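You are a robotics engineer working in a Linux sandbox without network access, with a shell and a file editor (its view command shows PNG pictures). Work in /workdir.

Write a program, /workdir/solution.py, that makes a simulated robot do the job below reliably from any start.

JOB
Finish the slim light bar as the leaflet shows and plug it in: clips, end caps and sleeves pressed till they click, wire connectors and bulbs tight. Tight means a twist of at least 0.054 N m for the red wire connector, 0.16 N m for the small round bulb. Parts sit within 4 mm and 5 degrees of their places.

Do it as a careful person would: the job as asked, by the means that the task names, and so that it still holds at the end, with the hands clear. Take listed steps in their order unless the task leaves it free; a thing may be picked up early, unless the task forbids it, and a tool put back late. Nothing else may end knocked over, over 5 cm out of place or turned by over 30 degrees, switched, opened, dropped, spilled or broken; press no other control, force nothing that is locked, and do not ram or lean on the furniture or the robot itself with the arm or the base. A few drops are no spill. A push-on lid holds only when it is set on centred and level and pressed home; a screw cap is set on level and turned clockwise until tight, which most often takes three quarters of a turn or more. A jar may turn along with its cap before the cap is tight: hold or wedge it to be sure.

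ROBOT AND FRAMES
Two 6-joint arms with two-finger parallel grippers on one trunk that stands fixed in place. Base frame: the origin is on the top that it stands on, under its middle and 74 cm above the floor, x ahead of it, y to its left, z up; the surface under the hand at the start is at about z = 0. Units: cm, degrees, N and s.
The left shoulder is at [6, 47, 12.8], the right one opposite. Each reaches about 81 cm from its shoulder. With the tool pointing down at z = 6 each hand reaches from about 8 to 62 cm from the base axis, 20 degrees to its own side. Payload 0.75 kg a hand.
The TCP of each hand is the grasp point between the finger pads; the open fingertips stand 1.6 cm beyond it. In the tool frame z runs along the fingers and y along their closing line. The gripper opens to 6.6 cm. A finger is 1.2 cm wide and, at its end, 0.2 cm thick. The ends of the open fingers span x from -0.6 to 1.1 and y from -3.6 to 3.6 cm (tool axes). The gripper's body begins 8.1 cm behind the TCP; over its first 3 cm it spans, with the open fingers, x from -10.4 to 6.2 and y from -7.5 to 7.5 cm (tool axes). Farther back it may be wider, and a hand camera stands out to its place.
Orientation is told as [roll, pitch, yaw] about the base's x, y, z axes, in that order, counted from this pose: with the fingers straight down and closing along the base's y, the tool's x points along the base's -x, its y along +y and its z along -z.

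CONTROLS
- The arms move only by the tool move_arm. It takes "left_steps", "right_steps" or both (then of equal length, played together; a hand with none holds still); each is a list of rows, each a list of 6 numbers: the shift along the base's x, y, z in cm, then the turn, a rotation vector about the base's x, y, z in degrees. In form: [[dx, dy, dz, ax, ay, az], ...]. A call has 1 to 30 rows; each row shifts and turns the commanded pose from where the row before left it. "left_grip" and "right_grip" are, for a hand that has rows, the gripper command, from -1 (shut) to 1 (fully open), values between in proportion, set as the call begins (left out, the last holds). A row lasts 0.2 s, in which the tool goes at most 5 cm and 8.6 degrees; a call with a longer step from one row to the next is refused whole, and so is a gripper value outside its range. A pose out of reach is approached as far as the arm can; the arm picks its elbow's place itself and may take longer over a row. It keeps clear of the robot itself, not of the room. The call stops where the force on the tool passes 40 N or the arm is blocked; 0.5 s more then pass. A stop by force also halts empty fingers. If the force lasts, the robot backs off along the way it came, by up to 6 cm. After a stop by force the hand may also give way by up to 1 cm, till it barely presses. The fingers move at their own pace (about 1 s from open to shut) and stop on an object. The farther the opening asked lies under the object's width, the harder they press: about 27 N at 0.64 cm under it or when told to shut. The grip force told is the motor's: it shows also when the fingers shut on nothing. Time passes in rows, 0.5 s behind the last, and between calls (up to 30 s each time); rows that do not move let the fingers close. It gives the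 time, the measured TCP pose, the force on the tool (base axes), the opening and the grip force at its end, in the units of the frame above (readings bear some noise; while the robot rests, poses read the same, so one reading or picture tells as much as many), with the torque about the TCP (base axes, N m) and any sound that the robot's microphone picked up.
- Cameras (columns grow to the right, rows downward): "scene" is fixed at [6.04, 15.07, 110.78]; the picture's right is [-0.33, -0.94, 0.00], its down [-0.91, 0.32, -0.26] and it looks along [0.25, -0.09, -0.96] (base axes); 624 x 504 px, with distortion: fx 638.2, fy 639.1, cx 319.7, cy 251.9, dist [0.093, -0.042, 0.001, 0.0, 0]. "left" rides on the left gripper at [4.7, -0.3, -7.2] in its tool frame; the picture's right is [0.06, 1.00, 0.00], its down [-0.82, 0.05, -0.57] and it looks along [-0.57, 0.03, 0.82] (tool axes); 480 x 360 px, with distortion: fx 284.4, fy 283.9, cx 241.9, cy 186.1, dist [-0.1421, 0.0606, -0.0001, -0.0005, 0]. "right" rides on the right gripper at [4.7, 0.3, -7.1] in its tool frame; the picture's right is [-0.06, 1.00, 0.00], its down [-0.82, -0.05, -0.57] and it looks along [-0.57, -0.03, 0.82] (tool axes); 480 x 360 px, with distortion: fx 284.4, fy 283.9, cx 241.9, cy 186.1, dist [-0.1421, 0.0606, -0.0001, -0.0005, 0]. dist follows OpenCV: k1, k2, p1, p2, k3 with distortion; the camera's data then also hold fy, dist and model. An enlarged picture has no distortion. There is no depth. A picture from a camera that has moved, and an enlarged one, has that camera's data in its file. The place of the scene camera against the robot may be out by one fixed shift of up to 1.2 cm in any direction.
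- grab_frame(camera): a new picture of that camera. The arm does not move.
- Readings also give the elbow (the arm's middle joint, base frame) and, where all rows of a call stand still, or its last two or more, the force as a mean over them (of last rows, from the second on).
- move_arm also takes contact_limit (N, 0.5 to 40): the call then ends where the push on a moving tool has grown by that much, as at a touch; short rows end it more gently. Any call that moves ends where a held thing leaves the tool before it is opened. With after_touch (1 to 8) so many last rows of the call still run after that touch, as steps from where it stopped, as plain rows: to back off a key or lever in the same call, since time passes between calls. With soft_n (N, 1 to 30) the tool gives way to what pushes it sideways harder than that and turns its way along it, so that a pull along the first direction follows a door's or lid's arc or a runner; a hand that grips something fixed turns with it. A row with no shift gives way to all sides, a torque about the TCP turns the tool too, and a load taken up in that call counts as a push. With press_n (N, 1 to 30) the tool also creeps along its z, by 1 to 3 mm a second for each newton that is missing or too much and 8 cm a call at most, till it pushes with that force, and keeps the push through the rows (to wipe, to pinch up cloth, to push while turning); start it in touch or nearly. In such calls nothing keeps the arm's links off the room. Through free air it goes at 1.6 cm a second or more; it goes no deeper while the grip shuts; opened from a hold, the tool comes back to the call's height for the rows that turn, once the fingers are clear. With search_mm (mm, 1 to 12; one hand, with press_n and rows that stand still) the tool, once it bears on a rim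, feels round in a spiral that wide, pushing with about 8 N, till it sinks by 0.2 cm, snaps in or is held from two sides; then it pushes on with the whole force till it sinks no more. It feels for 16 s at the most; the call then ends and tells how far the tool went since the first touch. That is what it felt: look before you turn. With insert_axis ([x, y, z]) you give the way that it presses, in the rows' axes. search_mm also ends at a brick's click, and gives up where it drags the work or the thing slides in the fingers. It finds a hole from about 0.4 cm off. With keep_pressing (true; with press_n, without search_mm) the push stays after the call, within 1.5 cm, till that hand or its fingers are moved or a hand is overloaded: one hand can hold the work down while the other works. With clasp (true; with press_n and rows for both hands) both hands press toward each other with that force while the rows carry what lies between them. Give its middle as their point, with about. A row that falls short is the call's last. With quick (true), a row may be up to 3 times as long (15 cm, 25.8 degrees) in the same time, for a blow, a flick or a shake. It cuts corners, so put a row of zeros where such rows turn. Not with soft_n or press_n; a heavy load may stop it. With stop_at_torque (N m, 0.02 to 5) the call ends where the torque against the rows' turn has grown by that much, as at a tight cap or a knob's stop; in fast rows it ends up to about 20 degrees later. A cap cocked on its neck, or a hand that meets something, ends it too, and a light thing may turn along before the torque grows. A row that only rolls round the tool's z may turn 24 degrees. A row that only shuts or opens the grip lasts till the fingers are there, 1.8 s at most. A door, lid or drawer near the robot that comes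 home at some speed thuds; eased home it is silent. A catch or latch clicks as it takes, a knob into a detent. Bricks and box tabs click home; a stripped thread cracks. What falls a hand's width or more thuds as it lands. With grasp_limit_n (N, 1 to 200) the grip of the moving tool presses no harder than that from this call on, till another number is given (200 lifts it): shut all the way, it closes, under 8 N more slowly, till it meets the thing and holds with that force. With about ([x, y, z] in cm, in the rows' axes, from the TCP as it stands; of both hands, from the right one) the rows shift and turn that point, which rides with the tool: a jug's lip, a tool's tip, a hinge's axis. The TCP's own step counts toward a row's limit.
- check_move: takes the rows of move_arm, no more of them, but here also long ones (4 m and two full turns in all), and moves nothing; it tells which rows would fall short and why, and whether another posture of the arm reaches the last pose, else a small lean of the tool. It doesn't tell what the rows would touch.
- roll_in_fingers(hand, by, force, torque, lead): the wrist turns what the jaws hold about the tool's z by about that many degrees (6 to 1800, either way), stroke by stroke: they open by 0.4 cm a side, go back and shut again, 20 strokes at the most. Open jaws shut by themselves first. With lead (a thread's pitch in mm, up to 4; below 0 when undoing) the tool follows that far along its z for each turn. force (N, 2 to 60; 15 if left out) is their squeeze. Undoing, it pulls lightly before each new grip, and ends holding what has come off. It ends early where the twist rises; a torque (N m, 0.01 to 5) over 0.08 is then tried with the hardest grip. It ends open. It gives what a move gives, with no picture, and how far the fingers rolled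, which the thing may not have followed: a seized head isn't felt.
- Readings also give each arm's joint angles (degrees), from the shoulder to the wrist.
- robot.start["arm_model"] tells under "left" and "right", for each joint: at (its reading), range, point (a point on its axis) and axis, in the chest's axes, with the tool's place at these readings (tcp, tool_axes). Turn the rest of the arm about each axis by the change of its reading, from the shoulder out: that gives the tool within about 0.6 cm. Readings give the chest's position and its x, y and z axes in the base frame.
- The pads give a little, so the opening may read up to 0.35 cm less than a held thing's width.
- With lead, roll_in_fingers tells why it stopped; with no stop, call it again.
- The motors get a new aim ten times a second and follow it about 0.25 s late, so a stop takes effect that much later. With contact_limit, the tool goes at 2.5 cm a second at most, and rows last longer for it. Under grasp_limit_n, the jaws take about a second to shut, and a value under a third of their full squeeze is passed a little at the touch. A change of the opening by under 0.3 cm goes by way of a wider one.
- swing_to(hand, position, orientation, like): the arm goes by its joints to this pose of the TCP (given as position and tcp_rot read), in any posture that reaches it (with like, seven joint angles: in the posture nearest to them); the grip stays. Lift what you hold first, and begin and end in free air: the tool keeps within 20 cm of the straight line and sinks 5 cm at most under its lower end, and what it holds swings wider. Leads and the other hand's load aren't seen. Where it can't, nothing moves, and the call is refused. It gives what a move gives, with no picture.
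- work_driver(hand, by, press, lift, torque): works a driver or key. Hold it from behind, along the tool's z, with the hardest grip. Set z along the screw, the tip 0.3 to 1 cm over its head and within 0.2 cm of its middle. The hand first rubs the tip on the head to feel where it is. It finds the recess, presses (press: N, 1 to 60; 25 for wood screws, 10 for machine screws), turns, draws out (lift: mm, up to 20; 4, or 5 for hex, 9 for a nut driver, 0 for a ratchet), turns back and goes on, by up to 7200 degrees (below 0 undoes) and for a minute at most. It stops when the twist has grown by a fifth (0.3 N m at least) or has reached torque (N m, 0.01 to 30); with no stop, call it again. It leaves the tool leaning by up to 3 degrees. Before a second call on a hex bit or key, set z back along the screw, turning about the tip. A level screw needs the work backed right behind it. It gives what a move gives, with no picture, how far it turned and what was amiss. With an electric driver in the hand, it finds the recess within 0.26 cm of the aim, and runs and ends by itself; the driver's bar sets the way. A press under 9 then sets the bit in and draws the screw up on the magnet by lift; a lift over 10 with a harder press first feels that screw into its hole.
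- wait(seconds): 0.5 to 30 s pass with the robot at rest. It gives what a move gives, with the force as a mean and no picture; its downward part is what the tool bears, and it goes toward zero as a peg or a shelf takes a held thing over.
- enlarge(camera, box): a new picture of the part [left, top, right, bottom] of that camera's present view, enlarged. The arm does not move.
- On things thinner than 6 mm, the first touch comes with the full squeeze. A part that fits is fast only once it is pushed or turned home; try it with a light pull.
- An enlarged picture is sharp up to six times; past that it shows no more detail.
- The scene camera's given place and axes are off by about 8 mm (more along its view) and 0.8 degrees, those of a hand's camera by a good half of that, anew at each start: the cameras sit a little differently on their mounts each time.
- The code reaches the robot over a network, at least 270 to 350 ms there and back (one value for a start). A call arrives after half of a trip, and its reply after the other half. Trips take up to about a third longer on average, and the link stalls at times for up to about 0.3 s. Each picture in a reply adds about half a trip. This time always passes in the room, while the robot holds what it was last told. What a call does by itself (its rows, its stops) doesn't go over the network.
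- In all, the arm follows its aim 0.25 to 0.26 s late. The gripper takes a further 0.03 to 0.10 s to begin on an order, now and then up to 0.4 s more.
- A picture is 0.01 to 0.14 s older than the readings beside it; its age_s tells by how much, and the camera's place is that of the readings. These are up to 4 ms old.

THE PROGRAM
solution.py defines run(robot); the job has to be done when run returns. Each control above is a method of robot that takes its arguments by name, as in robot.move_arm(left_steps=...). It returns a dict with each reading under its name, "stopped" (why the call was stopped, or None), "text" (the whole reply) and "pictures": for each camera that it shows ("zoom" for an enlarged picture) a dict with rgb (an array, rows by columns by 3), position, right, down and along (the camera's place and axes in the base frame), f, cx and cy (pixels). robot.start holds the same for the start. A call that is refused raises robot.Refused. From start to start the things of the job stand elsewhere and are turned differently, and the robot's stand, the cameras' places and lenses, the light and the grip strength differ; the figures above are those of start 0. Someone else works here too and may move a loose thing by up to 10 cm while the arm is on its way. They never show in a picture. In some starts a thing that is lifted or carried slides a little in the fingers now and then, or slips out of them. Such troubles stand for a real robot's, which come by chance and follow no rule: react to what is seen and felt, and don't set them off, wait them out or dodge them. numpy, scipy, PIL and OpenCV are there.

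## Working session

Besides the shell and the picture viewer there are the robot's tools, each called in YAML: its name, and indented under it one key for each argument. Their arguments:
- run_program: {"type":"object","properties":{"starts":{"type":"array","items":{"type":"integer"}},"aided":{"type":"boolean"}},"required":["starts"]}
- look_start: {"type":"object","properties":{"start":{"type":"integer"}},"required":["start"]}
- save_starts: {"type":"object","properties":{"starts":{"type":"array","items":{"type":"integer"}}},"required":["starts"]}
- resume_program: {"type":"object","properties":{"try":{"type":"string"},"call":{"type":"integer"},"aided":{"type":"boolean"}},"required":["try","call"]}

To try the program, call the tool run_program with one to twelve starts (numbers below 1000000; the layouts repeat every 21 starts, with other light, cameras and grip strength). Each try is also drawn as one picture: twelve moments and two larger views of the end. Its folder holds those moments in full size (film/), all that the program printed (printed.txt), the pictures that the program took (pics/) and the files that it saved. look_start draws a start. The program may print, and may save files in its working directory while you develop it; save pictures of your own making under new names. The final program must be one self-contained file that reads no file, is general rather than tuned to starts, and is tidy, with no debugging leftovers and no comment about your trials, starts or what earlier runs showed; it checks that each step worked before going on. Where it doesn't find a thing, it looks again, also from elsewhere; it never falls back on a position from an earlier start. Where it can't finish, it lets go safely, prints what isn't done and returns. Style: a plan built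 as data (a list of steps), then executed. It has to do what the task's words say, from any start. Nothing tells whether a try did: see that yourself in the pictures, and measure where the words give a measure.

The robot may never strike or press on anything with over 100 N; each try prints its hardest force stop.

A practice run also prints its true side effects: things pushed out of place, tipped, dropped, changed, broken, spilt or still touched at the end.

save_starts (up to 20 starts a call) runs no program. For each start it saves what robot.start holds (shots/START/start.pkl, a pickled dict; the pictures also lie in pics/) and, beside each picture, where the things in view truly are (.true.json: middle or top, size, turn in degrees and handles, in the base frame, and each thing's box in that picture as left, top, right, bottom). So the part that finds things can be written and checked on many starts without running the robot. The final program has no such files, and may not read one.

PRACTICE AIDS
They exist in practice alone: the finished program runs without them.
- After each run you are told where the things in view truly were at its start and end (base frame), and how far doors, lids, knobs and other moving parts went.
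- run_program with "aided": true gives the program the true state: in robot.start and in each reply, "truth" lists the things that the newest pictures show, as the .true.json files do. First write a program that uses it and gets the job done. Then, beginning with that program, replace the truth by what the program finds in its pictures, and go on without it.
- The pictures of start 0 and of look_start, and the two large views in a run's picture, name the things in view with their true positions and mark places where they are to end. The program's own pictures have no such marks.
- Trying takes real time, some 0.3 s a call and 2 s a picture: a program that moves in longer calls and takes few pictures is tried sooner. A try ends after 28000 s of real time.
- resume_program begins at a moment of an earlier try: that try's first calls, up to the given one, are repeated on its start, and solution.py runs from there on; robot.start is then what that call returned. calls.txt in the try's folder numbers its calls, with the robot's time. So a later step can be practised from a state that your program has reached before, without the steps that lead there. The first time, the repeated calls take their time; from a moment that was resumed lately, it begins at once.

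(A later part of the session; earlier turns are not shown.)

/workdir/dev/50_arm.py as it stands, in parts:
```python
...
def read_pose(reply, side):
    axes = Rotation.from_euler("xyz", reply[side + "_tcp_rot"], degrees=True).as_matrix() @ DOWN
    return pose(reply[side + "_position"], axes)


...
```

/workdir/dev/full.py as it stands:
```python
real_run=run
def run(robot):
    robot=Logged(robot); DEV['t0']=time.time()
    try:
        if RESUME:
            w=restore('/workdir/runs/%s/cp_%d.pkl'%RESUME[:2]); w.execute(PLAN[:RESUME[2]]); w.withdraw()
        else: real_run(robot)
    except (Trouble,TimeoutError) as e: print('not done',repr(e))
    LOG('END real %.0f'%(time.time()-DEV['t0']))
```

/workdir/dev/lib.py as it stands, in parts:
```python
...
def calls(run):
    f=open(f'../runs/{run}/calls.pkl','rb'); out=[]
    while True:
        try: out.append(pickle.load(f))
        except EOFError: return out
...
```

```bash
cd /workdir/dev; cat > t55.py <<'E'
exec(open('lib.py').read())
# all confirm events: state at the opening, and whether it popped
for run in sys.argv[1:]:
    C=calls(run); log=[l for l in open(f'../runs/{run}/log.txt')]; kind=''
    for l in log:
        w=l.split()
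        if len(w)>4 and w[2]=='STEP': kind=w[4]
        if len(w)>3 and w[2]=='confirm':
            i=int(w[0]); side='left' if 'left_steps' in C[i][1] else 'right'
            P=[np.array(C[k][2][side+'_position']) for k in range(i-2,i+3)]; F=[np.array(C[k][2][side+'_force']) for k in range(i-2,i+3)]
            H=[(C[k][2].get('heard') or '-')[:4] for k in range(i-2,i+3)]
            R=read_pose(C[i][2],side)[:3,:3]
            z=float(l.split('[')[1].split()[2].strip(']'))
            print(run[-7:],i,'%-6s'%kind[:6],w[3],'z%5.2f'%z,' '.join('%-4s'%h for h in H),'regrip',P[1]-P[0],'F',F[2]@R,'open dP',(P[3]-P[2])@R,'F',F[3]@R)
E
python3 t55.py 047_start26 047_start27 047_start29 047_start31 041_start1 041_start16 041_start7 | cut -c1-190
```

```text
start26 51 clip   9 z 0.18 snap -    pop  -    -    regrip [0. 0. 0.] F [ 15.92 -10.85   3.24] open dP [-0.01  0.03 -0.08] F [ 3.27 -2.48  2.11]
start26 54 clip   14 z 0.13 -    -    snap -    -    regrip [0. 0. 0.] F [ 9.75 -7.46  5.07] open dP [ 0.01 -0.   -0.  ] F [ 3.33 -2.29  1.28]
start26 99 clip   9 z-0.07 snap -    -    -    -    regrip [0. 0. 0.] F [-3.48 -5.61 -3.34] open dP [-0.03 -0.02 -0.  ] F [-0.61 -2.07 -0.7 ]
start26 243 end    9 z-0.14 snap -    -    -    -    regrip [0.   0.   0.01] F [1.72 0.78 1.07] open dP [ 0.03 -0.02 -0.  ] F [-3.48 -4.17  0.14]
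start26 273 end    9 z-0.13 snap -    -    -    -    regrip [0. 0. 0.] F [0.81 1.57 5.77] open dP [-0.04 -0.05 -0.01] F [-1.03  1.03  3.28]
start26 344 sleeve 9 z 0.03 snap -    pop  -    snap regrip [0. 0. 0.] F [ 5.42 -0.59  3.83] open dP [ 0.    0.01 -0.03] F [4.47 0.34 1.59]
start26 347 sleeve 14 z 0.07 -    snap -    -    -    regrip [ 0.   -0.01  0.02] F [ 3.2  -2.35  3.24] open dP [-0.01  0.01 -0.02] F [ 7.41 -0.22  2.1 ]
start26 381 sleeve 9 z 0.11 snap -    -    -    -    regrip [0. 0. 0.] F [10.76  1.46 -1.76] open dP [-0.14  0.09 -0.04] F [ 6.94  1.02 -0.15]
start26 414 sleeve 9 z 0.05 snap -    -    -    -    regrip [0.   0.   0.01] F [12.97  0.83  5.11] open dP [-0.06 -0.02 -0.08] F [9.7  0.81 2.15]
start26 457 sleeve 9 z 0.05 snap -    -    -    -    regrip [0. 0. 0.] F [-4.8  -0.55 -5.43] open dP [-0.06  0.   -0.  ] F [-3.74 -1.22 -1.6 ]
start26 718 plug   9 z 0.04 snap -    -    -    -    regrip [0. 0. 0.] F [-4.07  2.3  -7.33] open dP [ 0.01 -0.    0.01] F [-3.79  1.91 -4.36]
start27 49 clip   9 z-0.10 snap -    -    -    -    regrip [0. 0. 0.] F [-8.59  3.93 -0.4 ] open dP [-0.    0.   -0.01] F [-4.35  2.17  0.92]
start27 93 clip   9 z-0.04 snap -    -    pop  -    regrip [ 0.   -0.01  0.01] F [1.44 1.85 2.34] open dP [0.02 0.03 0.  ] F [-1.2  -1.64 -0.61]
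start27 96 clip   14 z-0.03 pop  -    snap -    -    regrip [0.01 0.   0.01] F [ 3.64  4.4  -0.47] open dP [-0.01 -0.01 -0.  ] F [-3.32 -4.2  -0.81]
start27 261 end    9 z-0.14 snap -    -    -    -    regrip [0.   0.   0.01] F [-0.86  0.54  0.25] open dP [ 0.02 -0.03 -0.02] F [ 0.62 -0.03  2.98]
start27 365 end    9 z-0.17 snap -    -    -    -    regrip [0. 0. 0.] F [0.15 0.99 7.33] open dP [ 0.03 -0.02 -0.01] F [-3.2  -5.29  0.55]
start27 442 sleeve 9 z 0.03 snap -    -    -    -    regrip [-0.01  0.    0.  ] F [ 0.82 -0.02  0.97] open dP [0. 0. 0.] F [ 0.23 -1.16  1.84]
start27 474 sleeve 9 z-0.43 snap -    -    pop  -    regrip [-0.01  0.    0.01] F [5.76 0.05 6.56] open dP [ 0.05 -0.09 -0.04] F [-8.3   0.04  2.26]
start27 477 sleeve 14 z-0.45 pop  -    snap -    -    regrip [-0.09  0.03  0.19] F [-21.37  -0.42   1.87] open dP [-0.01 -0.02 -0.01] F [-16.96  -1.44   3.36]
start27 512 sleeve 9 z-0.45 snap -    -    pop  -    regrip [0. 0. 0.] F [-2.55  0.13  5.57] open dP [ 0.04  0.   -0.05] F [3.95 0.58 3.7 ]
start27 515 sleeve 14 z-0.44 pop  -    snap pop  -    regrip [-0.01 -0.04  0.03] F [3.79 0.74 0.89] open dP [ 0.01 -0.01 -0.03] F [-10.91  -1.44  -0.27]
start27 518 sleeve 18 z-0.41 pop  -    snap pop  -    regrip [-0.01 -0.01  0.06] F [5.39 0.68 1.98] open dP [ 0.08  0.01 -0.04] F [-2.95  0.19  2.33]
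start27 557 sleeve 9 z-0.57 snap pop  snap pop  -    regrip [-0.05 -0.03  0.01] F [-3.84 -0.39  4.82] open dP [ 0.02 -0.01 -0.05] F [-1.71 -0.13  3.22]
start27 560 sleeve 14 z-0.56 pop  -    snap -    -    regrip [ 0.01 -0.02  0.04] F [4.09 0.34 0.21] open dP [ 0.02  0.   -0.03] F [6.21 0.14 5.15]
start27 589 sleeve 9 z-0.12 snap -    -    pop  -    regrip [0. 0. 0.] F [-0.29 -0.73  6.21] open dP [ 0.18 -0.04 -0.  ] F [-3.28 -0.06  2.04]
start27 592 sleeve 14 z-0.18 pop  -    snap -    -    regrip [0.   0.   0.03] F [-0.48 -0.5   0.07] open dP [-0.02 -0.01 -0.01] F [-7.51  0.04  1.76]
start27 858 plug   9 z 0.08 snap -    -    -    -    regrip [0.   0.01 0.  ] F [ 0.21  1.66 -3.34] open dP [-0.01  0.01  0.  ] F [-0.21  1.14 -1.3 ]
start29 56 clip   9 z-0.13 snap -    -    -    -    regrip [0. 0. 0.] F [-18.28  11.27  -0.89] open dP [ 0.   -0.01  0.  ] F [-1.09 -0.52  0.07]
start29 100 clip   9 z-0.11 snap -    -    -    -    regrip [0. 0. 0.] F [ 0.6   1.12 -0.87] open dP [-0.    0.   -0.01] F [-1.4  -1.21  0.68]
start29 249 end    9 z-0.15 snap -    -    -    -    regrip [-0.01  0.    0.  ] F [2.88 1.5  7.06] open dP [0.02 0.   0.  ] F [ 0.13  0.91 -0.27]
start29 277 end    9 z-0.15 snap -    -    -    -    regrip [0. 0. 0.] F [ 0.48 -2.2  -0.24] open dP [-0.03  0.03 -0.01] F [ 0.6  -0.49 -1.01]
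start29 352 sleeve 9 z-0.24 snap -    -    -    -    regrip [0. 0. 0.] F [-3.73  0.52  3.25] open dP [ 0.01  0.01 -0.02] F [ 6.35 -0.72  2.58]
start29 382 sleeve 9 z-0.25 snap -    -    pop  snap regrip [0. 0. 0.] F [-7.89  0.84  4.96] open dP [-0.    0.04 -0.02] F [-4.23  0.33  2.17]
start29 385 sleeve 14 z-0.06 pop  snap pop  -    -    regrip [ 0.   -0.09  0.09] F [ 9.46  0.49 -2.05] open dP [0.04 0.01 0.15] F [-8.92 -0.29 -0.17]
start29 388 sleeve 18 z-0.24 -    -    -    -    -    regrip [-0.01  0.    0.  ] F [-14.53  -0.6   -2.27] open dP [-0.03  0.38  0.  ] F [-15.49   0.45  -1.88]
start29 425 sleeve 9 z 0.05 snap -    -    -    -    regrip [ 0.    0.   -0.01] F [-12.98  -0.08  -8.29] open dP [0. 0. 0.] F [-7.32 -0.18 -0.88]
start29 456 sleeve 9 z-0.30 snap -    -    -    -    regrip [0. 0. 0.] F [5.14 0.21 7.09] open dP [ 0.02 -0.    0.  ] F [6.63 0.44 2.12]
start29 485 sleeve 9 z-0.24 snap -    -    -    -    regrip [0. 0. 0.] F [2.63 0.73 1.36] open dP [-0.01  0.02 -0.01] F [ 1.51  1.69 -0.45]
start29 746 plug   9 z 0.01 snap -    -    -    -    regrip [0. 0. 0.] F [-4.59  1.89 -8.3 ] open dP [ 0.01  0.   -0.01] F [ 1.05 -0.9   0.65]
start31 45 clip   9 z-0.06 snap -    -    -    -    regrip [0. 0. 0.] F [-6.13  3.82 -0.47] open dP [0. 0. 0.] F [-4.5   3.02 -0.98]
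start31 89 clip   9 z-0.12 snap -    -    pop  -    regrip [0.   0.   0.01] F [5.96 4.57 7.68] open dP [-0.06 -0.1  -0.07] F [-7.74 -7.29 -0.64]
start31 92 clip   14 z-0.17 pop  -    snap -    -    regrip [-0.07  0.02  0.02] F [1.82 2.36 0.76] open dP [ 0.03 -0.05 -0.02] F [1.64 1.38 3.35]
start31 227 end    9 z-0.18 snap -    -    -    -    regrip [0.   0.   0.01] F [-0.39 -2.    1.2 ] open dP [ 0.01 -0.01 -0.01] F [-0.03 -1.59  2.11]
start31 255 end    9 z-0.16 snap -    -    -    -    regrip [ 0.   -0.01  0.  ] F [-0.2  -1.6   0.16] open dP [ 0.03 -0.03 -0.01] F [-0.2  -0.72  1.09]
start31 350 sleeve 9 z 0.01 snap -    -    -    -    regrip [0.   0.   0.01] F [-2.49  0.7  -2.01] open dP [0. 0. 0.] F [-3.16 -0.99 -0.09]
start31 380 sleeve 9 z 0.04 snap -    -    -    -    regrip [0. 0. 0.] F [-17.15   1.34  -0.02] open dP [-0.11  0.01 -0.  ] F [-14.25   0.9    4.9 ]
start31 407 sleeve 9 z 0.08 snap -    -    -    -    regrip [-0.01 -0.01  0.  ] F [14.61 -0.36  7.14] open dP [-0.05 -0.02  0.03] F [-13.05  -0.02  -2.58]
start31 436 sleeve 9 z 0.10 snap -    -    -    -    regrip [ 0.   -0.04 -0.01] F [ 0.72 -1.42 -2.56] open dP [-0.    0.   -0.01] F [ 0.47 -0.19 -1.38]
_start1 56 clip   9 z-0.09 snap -    pop  -    snap regrip [0. 0. 0.] F [ 9.54 -3.68  0.98] open dP [-0.01 -0.02 -0.02] F [-4.71  1.92  0.84]
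_start1 59 clip   14 z-0.11 -    snap pop  -    -    regrip [ 0.03 -0.04 -0.04] F [21.02 -9.87 -6.  ] open dP [-0.07  0.01 -0.09] F [-10.75   4.56   0.89]
_start1 62 clip   18 z-0.11 -    -    snap -    -    regrip [-0.02  0.07  0.07] F [ 4.78 -2.47  0.26] open dP [-0.01  0.01  0.  ] F [-7.59  3.97  0.64]
_start1 107 clip   9 z-0.10 snap -    -    -    -    regrip [0. 0. 0.] F [-2.97 -3.67 -5.86] open dP [ 0.04 -0.04  0.  ] F [-1.26 -2.4  -1.37]
_start1 241 end    9 z-0.11 snap -    -    -    -    regrip [0. 0. 0.] F [0.79 1.07 4.85] open dP [ 0.01 -0.02  0.  ] F [-5.04 -5.43  0.59]
_start1 271 end    9 z-0.20 snap -    -    pop  -    regrip [0. 0. 0.] F [-0.66 -4.    7.34] open dP [ 0.05  0.03 -0.03] F [-3.68  1.68 -0.68]
_start1 274 end    14 z-0.15 pop  -    -    -    -    regrip [0.01 0.02 0.02] F [ 0.88 -1.34 -0.07] open dP [ 0.06  0.01 -0.01] F [-1.35  2.86  1.11]
_start1 277 end    18 z-0.23 -    -    snap -    -    regrip [0.01 0.01 0.01] F [ 1.22 -3.43  0.05] open dP [ 0.06 -0.01 -0.01] F [-0.27 -3.27  0.8 ]
_start1 351 sleeve 9 z 0.13 snap -    -    -    -    regrip [0.01 0.   0.  ] F [-4.78  0.91  3.43] open dP [ 0.01 -0.   -0.02] F [-6.02  2.9   0.29]
_start1 387 sleeve 9 z 0.03 snap -    -    -    -    regrip [0.   0.02 0.03] F [ 7.09 -1.77  3.75] open dP [-0.01  0.02 -0.01] F [ 1.76 -0.46  0.51]
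_start1 414 sleeve 9 z 0.13 snap -    -    -    -    regrip [0. 0. 0.] F [ 5.61 -0.72  0.56] open dP [-0.05  0.    0.01] F [-5.9   1.08 -1.85]
_start1 441 sleeve 9 z 0.00 snap pop  snap -    -    regrip [0.01 0.01 0.01] F [ 3.55  0.6  -0.65] open dP [-0.01 -0.02 -0.01] F [ 1.88 -0.59  0.01]
_start1 729 plug   9 z 0.09 snap -    -    -    -    regrip [0. 0. 0.] F [3.21 0.48 1.01] open dP [-0.02 -0.04 -0.01] F [-1.74  0.91 -1.47]
start16 48 clip   9 z-0.05 snap -    -    -    -    regrip [0. 0. 0.] F [ 5.95 -2.99 -1.38] open dP [ 0.04 -0.04  0.  ] F [-3.53  2.91  1.22]
start16 95 clip   9 z-0.05 snap -    -    -    -    regrip [ 0.   -0.01  0.  ] F [2.93 4.27 1.73] open dP [-0.05  0.02 -0.02] F [2.27 3.33 1.57]
start16 223 end    9 z-0.16 snap pop  snap -    -    regrip [-0.01 -0.01  0.08] F [-2.14 -2.81  3.55] open dP [ 0.04  0.04 -0.  ] F [-1.82 -2.6   2.33]
start16 250 end    9 z-0.17 snap pop  snap -    -    regrip [ 0.02 -0.02  0.07] F [-1.22  1.65  5.09] open dP [ 0.02 -0.02  0.  ] F [-5.54 -5.3   0.5 ]
start16 345 sleeve 9 z 0.05 snap -    -    -    -    regrip [0. 0. 0.] F [2.62 0.18 1.88] open dP [ 0.   -0.   -0.01] F [2.38 1.08 1.07]
start16 373 sleeve 9 z 0.07 snap -    -    -    -    regrip [0. 0. 0.] F [-24.13   0.13  -2.28] open dP [ 0.06 -0.02 -0.04] F [11.33  1.07  2.15]
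start16 404 sleeve 9 z 0.01 snap -    -    -    -    regrip [0. 0. 0.] F [-7.06 -1.02 -1.27] open dP [-0.02  0.02  0.  ] F [-6.51 -2.18 -0.97]
start16 431 sleeve 9 z 0.13 snap pop  snap -    -    regrip [0.02 0.02 0.04] F [ 6.92 -0.07 -3.91] open dP [-0.1  -0.04 -0.01] F [ 2.66  0.93 -1.01]
start16 722 plug   9 z 0.07 snap -    -    -    -    regrip [ 0.   -0.01  0.  ] F [-1.18  1.03  6.85] open dP [ 0.01  0.04 -0.02] F [-1.88  0.74  3.49]
_start7 50 clip   9 z-0.14 snap -    -    -    -    regrip [0. 0. 0.] F [1.87 3.92 4.14] open dP [-0.01  0.02  0.01] F [-4.97 -5.18 -0.97]
_start7 97 clip   9 z-0.03 snap -    -    -    -    regrip [0. 0. 0.] F [6.35 4.99 0.14] open dP [-0.01 -0.01 -0.01] F [6.6  4.24 1.02]
_start7 221 end    9 z-0.14 snap -    -    -    -    regrip [0. 0. 0.] F [ 0.69 -1.3   0.24] open dP [ 0.02 -0.   -0.02] F [ 2.89 -4.06  3.16]
_start7 250 end    9 z-0.18 snap -    -    -    -    regrip [0. 0. 0.] F [-7.92 -6.61  0.15] open dP [0.01 0.01 0.  ] F [-7.04 -4.86  0.4 ]
_start7 335 sleeve 9 z-0.07 snap -    -    -    -    regrip [-0.01  0.04  0.02] F [ 3.49 -1.69  4.72] open dP [ 0.04 -0.02 -0.01] F [ 2.4  -1.27  1.01]
_start7 366 sleeve 9 z-0.14 snap -    -    pop  snap regrip [0. 0. 0.] F [8.01 0.45 8.47] open dP [ 0.06  0.01 -0.01] F [8.02 0.22 5.02]
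_start7 369 sleeve 14 z-0.81 pop  snap -    -    -    regrip [ 0.02 -0.03  0.  ] F [-4.14 -1.39 10.21] open dP [ 0.16  0.01 -0.01] F [7.48 1.12 4.97]
_start7 399 sleeve 9 z-0.00 snap -    -    -    -    regrip [-0.01  0.    0.  ] F [10.09  0.18  6.48] open dP [ 0.02  0.01 -0.02] F [ 8.09 -0.96  2.88]
_start7 428 sleeve 9 z-0.02 snap -    -    -    -    regrip [0. 0. 0.] F [ 2.82 -0.66  3.81] open dP [-0.01 -0.01 -0.01] F [ 4.83 -0.48  3.04]
_start7 1048 plug   9 z 0.23 snap -    -    -    -    regrip [-0.01  0.    0.  ] F [-1.74 10.21 -7.11] open dP [ 0.12 -0.12  0.02] F [ 0.71  3.74 -4.88]
```

```bash
cd /workdir/dev; wc -l [0-9]*.py devrun.py full.py res.py; cat 00_head.py 50_arm.py
```

```text
    20 00_head.py
    97 10_geom.py
   163 20_solids.py
   233 30_fit.py
    63 40_models.py
    55 45_kinds.py
   305 50_arm.py
    41 55_bar.py
   206 60_table.py
   134 65_grasp.py
    30 68_plan.py
   536 70_job.py
    16 80_run.py
    96 devrun.py
     9 full.py
     1 res.py
  2005 total
"""Assembles the slim light bar as its leaflet shows, and plugs it in.

Units are cm, degrees and N. Poses are 4 x 4 matrices. The hands' readings are a few degrees off, so
every fine move is measured in the hand's own camera: solid models of the bar, the fingers and the
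parts are fitted to the edges in the picture.
"""
import math
import re
from contextlib import suppress
from dataclasses import dataclass, replace
from functools import lru_cache
from itertools import product

import cv2
import numpy as np
from scipy.optimize import least_squares
from scipy.spatial import ConvexHull
from scipy.spatial.transform import Rotation

cv2.setNumThreads(1)


# ---------------------------------------------------------------- an arm: kinematics, calibration, moves

class Trouble(Exception):
    """A step did not go as planned."""


class Linkage:
    """Joints: swivel, shoulder, elbow, forearm roll, wrist pitch, wrist roll."""
    LOWER = np.array([-170, -95, 17, -165, 8, -168])
    UPPER = np.array([170, 67, 170, 165, 123, 168])
    CRANK = 11.31  # the upper arm's line leads the shoulder's angle by this much
    BALLS = np.array([(0.2, 3.45, -1.8, 3.9), (0.2, -3.45, -1.8, 3.9), (0, 3.7, -7.3, 5.9), (0, -3.7, -7.3, 5.9),
                      (-8.4, 0, -11.9, 4.5), (0, 0, -15.3, 6.7)])  # the hand, as the robot keeps it clear of itself

    def __init__(self, model, chest):
        points = np.array(model["point"], float) + chest
        self.shoulder = points[1]
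        self.upper, self.fore = length(points[3] - points[1]), length(points[5] - points[3])
        self.hand = length(np.add(model["tcp"], chest) - points[5])
        self.posts = np.array([(*self.shoulder[:2], 2.5, 10), (*self.shoulder[:2], 10.9, 4.2), (0, 0, 4.3, 3.1)])

    def chain(self, q):
        """Elbow, wrist and the tool's pose."""
        swivel = turn_z(q[0])
        elbow = self.shoulder + swivel @ turn_y(q[1] + self.CRANK)[:, 2] * self.upper
        forearm = swivel @ turn_y(q[1] + q[2])
        wrist = elbow + forearm[:, 2] * self.fore
        axes = forearm @ turn_z(q[3]) @ turn_y(q[4]) @ turn_z(q[5])
        return elbow, wrist, pose(wrist + axes[:, 2] * self.hand, axes)

    def tool(self, q):
        return self.chain(q)[2]

    def joints(self, tool):
        """The elbow-up posture; a pose out of reach gives the straight arm."""
        way = tool[:3, 3] - self.hand * tool[:3, 2] - self.shoulder
        cosine = (way @ way - self.upper ** 2 - self.fore ** 2) / (2 * self.upper * self.fore)
        bend = math.acos(np.clip(cosine, -1, 1))
        lean = math.atan2(length(way[:2]), way[2]) - math.atan2(self.fore * math.sin(bend),
                                                                 self.upper + self.fore * math.cos(bend))
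        m = (turn_z(heading(way)) @ turn_y(math.degrees(lean + bend))).T @ tool[:3, :3]
        return np.array([heading(way), math.degrees(lean) - self.CRANK, math.degrees(bend) + self.CRANK,
                         heading(m[:, 2]), angle_between(m[:, 2], Z), heading((-m[2, 0], m[2, 1]))])

    def slopes(self, q):
        tool = self.tool(q)
        return np.column_stack([step_to(self.tool(q + step), tool) * 1e3 for step in np.eye(6) * 1e-3])

    def allows(self, q, spare=0):
        return bool(np.all(q > self.LOWER + spare) and np.all(q < self.UPPER - spare))

    def clearance(self, q):
        """How much nearer the robot lets the hand come to the arm's foot or to the trunk."""
        ways = carry(self.tool(q), self.BALLS[:, :3])[:, None] - self.posts[:, :3]
        ways[..., 2] = ways[..., 2].clip(0)
        return (np.linalg.norm(ways, axis=2) - self.BALLS[:, 3:] - self.posts[:, 3]).min()


def read_pose(reply, side):
    axes = Rotation.from_euler("xyz", reply[side + "_tcp_rot"], degrees=True).as_matrix() @ DOWN
    return pose(reply[side + "_position"], axes)


class Calibration:
    """Where the hand truly is in the bar's frame, learnt from pictures of the bar and the fingers.

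    The unknowns are the joints' offsets, the camera's mount, the base's pose and the sag of two joints.
    """
    SPREAD = np.r_[0.6, 0.6, 0.7, 2, 2, 2, 0.45, 0.45, 0.45, 0.4, 0.4, 0.4, 2, 2, 0.2, 0.25, 0.25, 1, 0.3, 0.3]
    local = np.eye(4)  # what the last picture added to that; it holds near where that was taken

    def __init__(self, linkage, mount, base):
        self.linkage, self.told_mount, self.rough_base = linkage, mount, base
        self.x = np.zeros(len(self.SPREAD))
        self.covariance = np.diag(self.SPREAD ** 2)
        self.records = []

    def offsets(self, q, x):
        sag = np.sin(np.radians([q[1] + q[2], q[1] + q[2] + q[4]]))
        return x[:6] + (0, 0, x[18] * sag[0], 0, x[19] * sag[1], 0)

    def base(self, x=None):
        return self.local @ self.rough_base @ motion((self.x if x is None else x)[12:18])

    def mount(self, x=None):
        return self.told_mount @ motion((self.x if x is None else x)[6:12])

    def tool(self, q, x=None):
        x = self.x if x is None else x
        return self.base(x) @ self.linkage.tool(q + self.offsets(q, x))

    def camera(self, q, x=None):
        """The camera's pose at these joint readings; with none, its pose in the tool's frame."""
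        return self.mount(x) if q is None else self.tool(q, x) @ self.mount(x)

    def joints(self, tool):
        q = self.linkage.joints(inverse(self.base()) @ tool)
        return q - self.offsets(q - self.x[:6], self.x)

    def slopes(self, q):
        back = inverse(self.camera(q))
        return np.column_stack([six_of(back @ self.camera(q, self.x + step)) * 1e3
                                for step in np.eye(len(self.x)) * 1e-3])

    def doubt(self, q, floor=(0.05, 0.15)):
        """A basis for what the camera's pose may be off by, as a motion of the bar's frame."""
        slopes = self.slopes(q)
        spread = slopes @ self.covariance @ slopes.T + np.diag(np.repeat(floor, 3) ** 2)
        return adjoint(self.camera(q)) @ np.linalg.cholesky(spread)

    def learn(self, q, fit):
        """Takes in a fit that was made from the camera pose which this calibration gave."""
        camera = inverse(fit.frame) @ self.camera(q)
        information = adjoint(camera).T @ fit.information @ adjoint(camera)
        floor = np.diag(np.repeat((0.015, 0.05), 3) ** 2)
        self.local = np.eye(4)
        spread = 2 * np.linalg.inv(information + 1e-4 * np.eye(6)) + floor
        self.records.append([q, camera, np.linalg.inv(np.linalg.cholesky(spread)), None])
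        for _ in range(3):
            normal, pull = np.diag(self.SPREAD ** -2.0), -self.x / self.SPREAD ** 2
            for record in self.records:
                q, camera, scale, slopes = record
                if slopes is None or len(self.records) < 8:
                    slopes = record[3] = scale @ self.slopes(q)
                miss = scale @ six_of(inverse(self.camera(q)) @ camera)
                trust = 1 / (1 + miss @ miss / 20)
                normal, pull = normal + trust * slopes.T @ slopes, pull + trust * slopes.T @ miss
            self.covariance = np.linalg.inv(normal)
            self.x = self.x + self.covariance @ pull

    def anchor(self, q, fit):
        """Learns from a fit of the bar, and goes wholly by it from now on."""
        camera = inverse(fit.frame) @ self.camera(q)
        self.learn(q, fit)
        self.local = camera @ inverse(self.camera(q))


class Arm:
    """Moves one arm by its joints.

    The joints are soft and rub, so each comes to rest short of its command. That is fed forward, and
    what is still missed corrects the estimate of the commanded pose, which the robot does not tell.
    """
    OPEN = 6.6
    STROKE = 150  # the wrist rolls this far to either side
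    FRICTION = 0.055  # N m that it takes to roll the empty hand
    GIVE = np.array([0.3, 0.43, 0.21, 2.0, 1.2, 2.0])  # degrees that each joint yields to 1 N m
    LEARNING = np.array([0.6, 0.6, 0.6, 0.4, 0.4, 0.4])

    def __init__(self, robot, side):
        self.robot, self.side = robot, side
        self.sign = 1 if side == "left" else -1
        self.linkage = Linkage(robot.start["arm_model"][side], np.array(robot.start["chest position"]))
        self.told_mount = inverse(read_pose(robot.start, side)) @ Picture(robot.start["pictures"][side]).told
        self.calibration = None
        self.tints = None
        self.part, self.hold = None, None  # what the fingers hold, and its pose in the tool's frame
        self.clearness = 0  # how well the last picture showed that
        self.taken = None  # the tool's pose when it was gripped
        self.shunned = []  # poses of the tool at which a grasp has failed
        self.clicked = False  # whether the last sound was that of a latch that took
        self.latches = 0  # how many were heard to take, less those heard to let go
        self.take(robot.start)
        self.find_aim()

    def take(self, reply):
        self.q = self.linkage.joints(read_pose(reply, self.side))
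        self.gap = reply[self.side + "_finger_gap"]
        self.force = np.array(reply.get(self.side + "_mean force", reply[self.side + "_force"]))
        self.reply = self.listen(reply)

    def listen(self, reply):
        for sound in re.findall("snap|click|pop", str(reply.get("heard"))):
            self.clicked = sound != "pop"
            self.latches += 1 if self.clicked else -1
        return reply

    @property
    def tool(self):
        return self.calibration.tool(self.q)

    @property
    def held(self):
        return self.tool @ self.hold

    def joints(self, tool):
        return self.calibration.joints(tool)

    def sag(self, q):
        """How far the joints' commands lie from their readings to bear the arm's weight."""
        angles = np.radians([q[1] + Linkage.CRANK, q[1] + q[2], q[3], q[4]])
        (upper, fore, roll, pitch), (_, fore_up, roll_up, pitch_up) = np.sin(angles), np.cos(angles)
        return np.array([0, -1.1 * upper - 0.68 * fore, -0.34 * fore, 2 * fore * roll * pitch,
                         -fore_up * pitch - fore * roll_up * pitch_up, 0])

    def play(self, q):
        """How far friction keeps each joint behind its command."""
        return np.array([0.13, 0.76 + 0.63 * math.sin(math.radians(q[1] + Linkage.CRANK)), 0.39, 0.1, 0.17, 0.22])

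    def strain(self, q, force, at=0):
        """How far the joints yield when the hand pushes with this force, so far back from the TCP."""
        slopes = self.linkage.slopes(q)
        lever = slopes[:3] + np.cross(np.radians(slopes[3:].T), -at * self.linkage.tool(q)[:3, 2]).T
        return self.GIVE * np.degrees(force @ lever) / 100

    def find_aim(self):
        """Reckons the commanded pose from the motors' load."""
        self.aim = self.linkage.tool(self.q + self.sag(self.q) + self.strain(self.q, -self.force, self.linkage.hand))

    def send(self, rows, gap=None, **options):
        if gap is not None:
            options[self.side + "_grip"] = float(np.clip(2 * gap / self.OPEN - 1, -1, 1))
        try:
            self.take(self.robot.move_arm(**{self.side + "_steps": np.array(rows, float).tolist()}, **options))
            reason = self.reply["stopped"]
        except self.robot.Refused as refusal:
            reason = f"refused: {refusal}"
        if reason:
            self.find_aim()
            raise Trouble(f"the {self.side} arm did not finish a move: {reason}")

    def command(self, aims, **options):
        """Sends these joint commands, one to a row where they lie near enough."""
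        rows, pace = [], 3 if options.get("quick") else 1
        for q in aims:
            aim = self.linkage.tool(q)
            row = step_to(aim, self.aim)
            count = math.ceil(max(length(row[:3]) / 4.9, length(row[3:]) / 8.5 / pace, 1))
            rows += [row / count] * count
            self.aim = aim
        for first in range(0, len(rows), 30):
            self.send(rows[first:first + 30], **options)

    def leading(self, path, strain=0):
        """The joint commands for a path of joint readings, after one that takes up the play."""
        aims, run = [], np.zeros(6)
        for before, q in zip([self.q, *path], path):
            run = np.where((q - before) * run >= 0, run + q - before, q - before)
            lead = self.sag(q) + np.clip((run + strain) / 0.03, -1, 1) * self.play(q)
            aims += [q + lead] if aims else [before + lead, q + lead]
        return aims

    def follow(self, path, **options):
        """Goes through these joint readings. At the end the joints are unloaded, so that they do not creep on."""
        aims, end = self.leading(path), path[-1]
        self.command(aims + aims[-1:] * 2 + [end + self.sag(end)], **options)
        short = step_to(self.linkage.tool(self.q), self.linkage.tool(end))
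        if length(short[:3]) > 2.5 or length(short[3:]) > 6:
            LOG("   short", self.q - end)
            self.find_aim()
            raise Trouble("the arm did not get where it was sent")
        miss = step_to(self.linkage.tool(end + self.LEARNING * np.clip(self.q - end, -1, 1)), self.linkage.tool(end))
        self.aim = turned(shifted(self.aim, miss[:3]), miss[3:])
        LOG("   follow", step_to(self.tool, self.calibration.tool(end)) if self.calibration else "", self.force)

    def push(self, tool, force):
        """Sinks toward a pose, pushes down there with a force, and lets up."""
        end = self.joints(tool)
        strain = self.strain(end, -force * Z)
        aims = self.leading(self.line(tool, 0.25), strain)
        pushing = aims[-1] + strain
        aims += list(np.linspace(aims[-1], pushing, 2 + int(force / 4))[1:]) + [pushing] * 2
        with suppress(Trouble):  # friction counts toward the force limit, so a firm push may end in a stop
            self.command(aims + [end + self.sag(end)])

    def roll(self, tool, end, force=0, quick=False):
        """Turns the wrist to this reading with the hand at this pose, pushing down with a force."""
        q = self.joints(tool)
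        q = q + self.sag(q) + self.strain(q, -force * Z)
        angles = np.linspace(self.q[5], end, math.ceil(abs(end - self.q[5]) / (24 if quick else 8.4)) + 1)
        self.command([np.r_[q[:5], angle] for angle in angles], quick=quick)

    def twist(self):
        """The torque against a clockwise turn, with the wrist's own friction in it."""
        return -np.array(self.reply[self.side + "_ft_torque"]) @ self.linkage.tool(self.q)[:3, 2]

    def line(self, tool, step=1.5, start=None):
        """Joint readings along a straight line, from the present pose unless another is given."""
        start = self.tool if start is None else start
        way = step_to(tool, start)
        count = math.ceil(max(length(way[:3]) / step, length(way[3:]) / 8, 1))
        return [self.joints(turned(shifted(start, way[:3] * k / count), way[3:] * k / count))
                for k in range(1, count + 1)]

    def grip(self, gap, **options):
        self.send([np.zeros(6)], gap, **options)

    def look(self):
        """A picture from the hand's camera."""
        picture = Picture(self.listen(self.robot.grab_frame(camera=self.side))["pictures"][self.side])
        picture.q, picture.tints = self.q, self.tints
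        if self.calibration:
            picture.camera = self.calibration.camera(self.q)
            picture.screens = moved(fingers(self.gap) + self.load(), inverse(self.calibration.mount()))
        return picture

    def load(self):
        """A model of what the fingers hold, in the tool's frame."""
        return moved(self.part.kind.model, self.hold) if self.part else []

    def points(self):
        points = hand_points(round(self.gap, 1))
        return np.vstack([points, carry(self.hold, self.part.kind.points)]) if self.part else points
```

```bash
cd /workdir/dev; cat 68_plan.py 80_run.py full.py devrun.py mk.sh
```

```text
# ---------------------------------------------------------------- the plan

@dataclass(frozen=True)
class Thread:
    pitch: float
    run: float  # degrees that it takes, about, to screw it down
    squeeze: float  # the grip for turning; it slips before the thread can come to harm
    torque: float  # N m that count as tight


@dataclass(frozen=True)
class Step:
    kind: Kind
    place: tuple  # where the part's foot is once it has been pushed home
    entry: float  # how far over that place it first meets the bar
    pushes: tuple  # the forces that are tried in turn whenever it does not go on
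    clicks: bool = False
    thread: Thread = None


FIRM, LIGHT = (0, 4, 9, 14, 18, 24), (0, 0, 3, 6)
PLAN = [*(Step(CLIP, (0, y, PLATE_TOP), 0.45, FIRM, clicks=True) for y in SEATS),
        *(Step(CONNECTOR, (0, y, 3.4), 0.85, LIGHT, thread=Thread(0.2, 735, 20, 0.054)) for y in WIRES),
        *(Step(CAP, (0, y, PLATE_TOP), 1.0, FIRM, clicks=True) for y in ENDS),
        Step(COVER, (0, 0, PLINTH_TOP), 3.84, LIGHT),
        *(Step(SLEEVE, (0, y, 5.7), 2.2, FIRM, clicks=True) for y in SOCKETS),
        *(Step(BULB, (0, y, 6.2), 1.7, LIGHT, thread=Thread(0.36, 715, 16, 0.16)) for y in SOCKETS[::-1]),
        Step(PLUG, tuple(OUTLET - 1.6 * Z), 1.6, FIRM, clicks=True)]


def run(robot):
    worker = Worker(robot)
    try:
        worker.prepare()
        worker.execute(PLAN)
    except Trouble as trouble:
        print("Stopped:", trouble)
    worker.withdraw()
    for step in worker.undone(PLAN):
        print(f"Not done: the {step.kind.name} at {step.place[1]:.0f} cm along the bar.")
    if worker.unheard > 0:
        print("Not done: a latch let go and was not heard to take again.")
    elif not worker.undone(PLAN):
        print("The light bar is assembled and plugged in.")
real_run=run
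def run(robot):
    robot=Logged(robot); DEV['t0']=time.time()
    try:
        if RESUME:
            w=restore('/workdir/runs/%s/cp_%d.pkl'%RESUME[:2]); w.execute(PLAN[:RESUME[2]]); w.withdraw()
        else: real_run(robot)
    except (Trouble,TimeoutError) as e: print('not done',repr(e))
    LOG('END real %.0f'%(time.time()-DEV['t0']))


# ---- development harness
import pickle, time, os, copy, io, sys
np.set_printoptions(precision=2, suppress=True, linewidth=200)
DEV={}
def LOG(*a):
    r=DEV.get('robot')
    if not r: return print(*a)
    if 'f' not in DEV: DEV['f']=open('log.txt','w')
    print('%d %.0fs'%(r.n,r.t),*a,file=DEV['f'],flush=True)
def TRUTH(w,part,frame):
    r=DEV.get('robot')
    if not r or not r.truth: return ''
    if 'origin' not in DEV:
        p=[t for t in r.start['truth'] if 'plug' in t['name']]
        if not p: return ''
        DEV['origin']=np.array(p[0]['centre'][:2]+[0])+(12.2,31.4,0)
    tt=[t for t in r.truth if part.kind.name in t['name'] and 'centre' in t]
    if not tt: return 'no truth'
    c=carry(frame,(0,0,part.kind.points[:,2].max()/2))+DEV['origin']
    t=min(tt,key=lambda t:length(c-t['centre']))
    return 'true-est %s yaw %.1f/%.1f tilt %.1f/%.1f'%(t['centre']-c,t.get('yaw',0),heading(frame[:,0]),t.get('tilt',0),angle_between(frame[:3,2],Z))
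class Logged:
    def __init__(s, robot):
        s._r=robot; s.start=robot.start; s.Refused=robot.Refused; s.n=0; s.t=0; s.truth=robot.start.get('truth'); DEV['robot']=s
    def __getattr__(s, name):
        f=getattr(s._r,name)
        def call(**kw):
            if time.time()>DEV.get('limit',1e18): raise TimeoutError()
            r=f(**kw); s.n+=1; s.t=r.get('t',s.t)
            if 'truth' in r: s.truth=r['truth']
            if 'calls' not in DEV: DEV['calls']=open('calls.pkl','wb'); pickle.dump(('start',{},{k:v for k,v in s.start.items() if k not in('pictures','text')}),DEV['calls'])
            pickle.dump((name,kw,{k:v for k,v in r.items() if k not in('pictures','text')}),DEV['calls']); DEV['calls'].flush()
            odd={k:v for k,v in r.items() if not k.startswith(('left','right','chest')) and k not in('t','text','pictures','truth','taken') and v is not None}
            odd={k:v for k,v in odd.items() if not k.startswith(('stops so','stopped in'))}
            if odd: LOG('      >>',name,odd)
            return r
        return call
SHARED={k.name:k for k in KINDS}
class P(pickle.Pickler):
    def persistent_id(s,o):
        if isinstance(o,Kind): return o.name
        if isinstance(o,Logged): return 'robot'
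        if isinstance(o,Step) and o in PLAN: return 'step %d'%PLAN.index(o)
        if isinstance(o,type) and o.__name__ in globals() and globals()[o.__name__] is o: return 'class '+o.__name__
class U(pickle.Unpickler):
    def persistent_load(s,i): return DEV.get('robot') if i=='robot' else PLAN[int(i[5:])] if i.startswith('step ') else globals()[i[6:]] if i.startswith('class ') else SHARED[i]
def checkpoint(w,name):
    r=DEV['robot']
    with open('cp_%s.pkl'%name,'wb') as f: P(f).dump((w,r.n,DEV.get('origin')))
    LOG('checkpoint',name,'call',r.n)
def restore(path):
    w,n,o=U(open(path,'rb')).load(); r=DEV.get('robot')
    if o is not None: DEV['origin']=o
    if not hasattr(w,'fitted'):
        w.fitted={}; w.unheard=0
        for step in PLAN:
            for p in w.table.of(step.kind,'fitted'):
                if length((p.middle-step.place)[:2])<1: w.fitted[step]=p
        w.finished=set(w.fitted)
        for a in w.arms: a.latches=0; a.clicked=False
        w.arms[0].latches=len(w.latching())
    if r:
        r.n=n
        for a in w.arms:
            if a.side+'_position' in r.start: a.take(r.start)
    return w
def PARTS(w):
    return ''.join('\n      %s %s %.2f %s'%(p.kind.name,p.middle,p.trust,TRUTH(w,p,p.frame)) for p in w.table.parts)
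def SHOW(tag,pic,model,T,others=()):
    r=DEV.get('robot')
    if not r: return
    k=2 if tag=='bar' else 3; im=(255*(pic.rgb/255)**0.75).astype(np.uint8); im=cv2.resize(im,None,fx=k,fy=k,interpolation=cv2.INTER_CUBIC)
    o=Outline(pic,model,T,others,spacing=3); px=pic.project(carry(T,o.points))
    for u,v in px: cv2.circle(im,(int(((u+.5)*k-.5)*16),int(((v+.5)*k-.5)*16)),14,(0,255,0),-1,cv2.LINE_AA,4)
    if len(px):
        c=(px.min(0)+px.max(0))/2*k; h=max((px.max(0)-px.min(0)).max()*k/2+50,150); a=np.maximum(c-(h*1.33,h),0).astype(int); b=(c+(h*1.33,h)).astype(int); im=im[a[1]:b[1],a[0]:b[0]]
    os.makedirs('ov',exist_ok=True); cv2.imwrite('ov/%03d_%s.jpg'%(r.n,tag),im[...,::-1],[1,92])
def say(r):
    return ' | '.join(l for l in r['text'].split('\n') if not l.startswith(('left_','right_','chest','t:','left joints','right joints')))
def near(name,y):
    return min([x for x in DEV['robot'].truth if name in x['name'] and 'centre' in x] or [dict(centre=[0,0,0],yaw=0)],key=lambda x:length(np.subtract(x['centre'][:2],(DEV['origin'][0],DEV['origin'][1]+y))))
def ROUTE(c):
    if not c.arm: return 'INF'
    out=[]; tot=c.cost
    while c:
        g=c.grasp.frame; out.append('%s%d%s'%(c.arm.side[0].upper(),angle_between(g[:3,2],-Z)+.5,'' if abs(g[2,0])<.01 else 'u' if g[2,0]>0 else 'd')); c=c.after
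    return '%s(%.0f)'%('+'.join(out),tot)
def BEGIN(w,step,n):
    k=PLAN.index(step)
    if not n: checkpoint(w,str(k)); DEV['limit']=time.time()+(1500 if step.kind in (COVER,PLUG) else 1100)
    LOG('STEP',k,step.kind.name,np.array(step.place),'try',n,'real %.0f'%(time.time()-DEV['t0']))
def TRACE(e):
    import traceback
    return e if isinstance(e,Trouble) else traceback.format_exc()
#!/bin/bash
cd /workdir/dev; cat "$@" > ../solution.py; python3 -m py_compile ../solution.py && date
```

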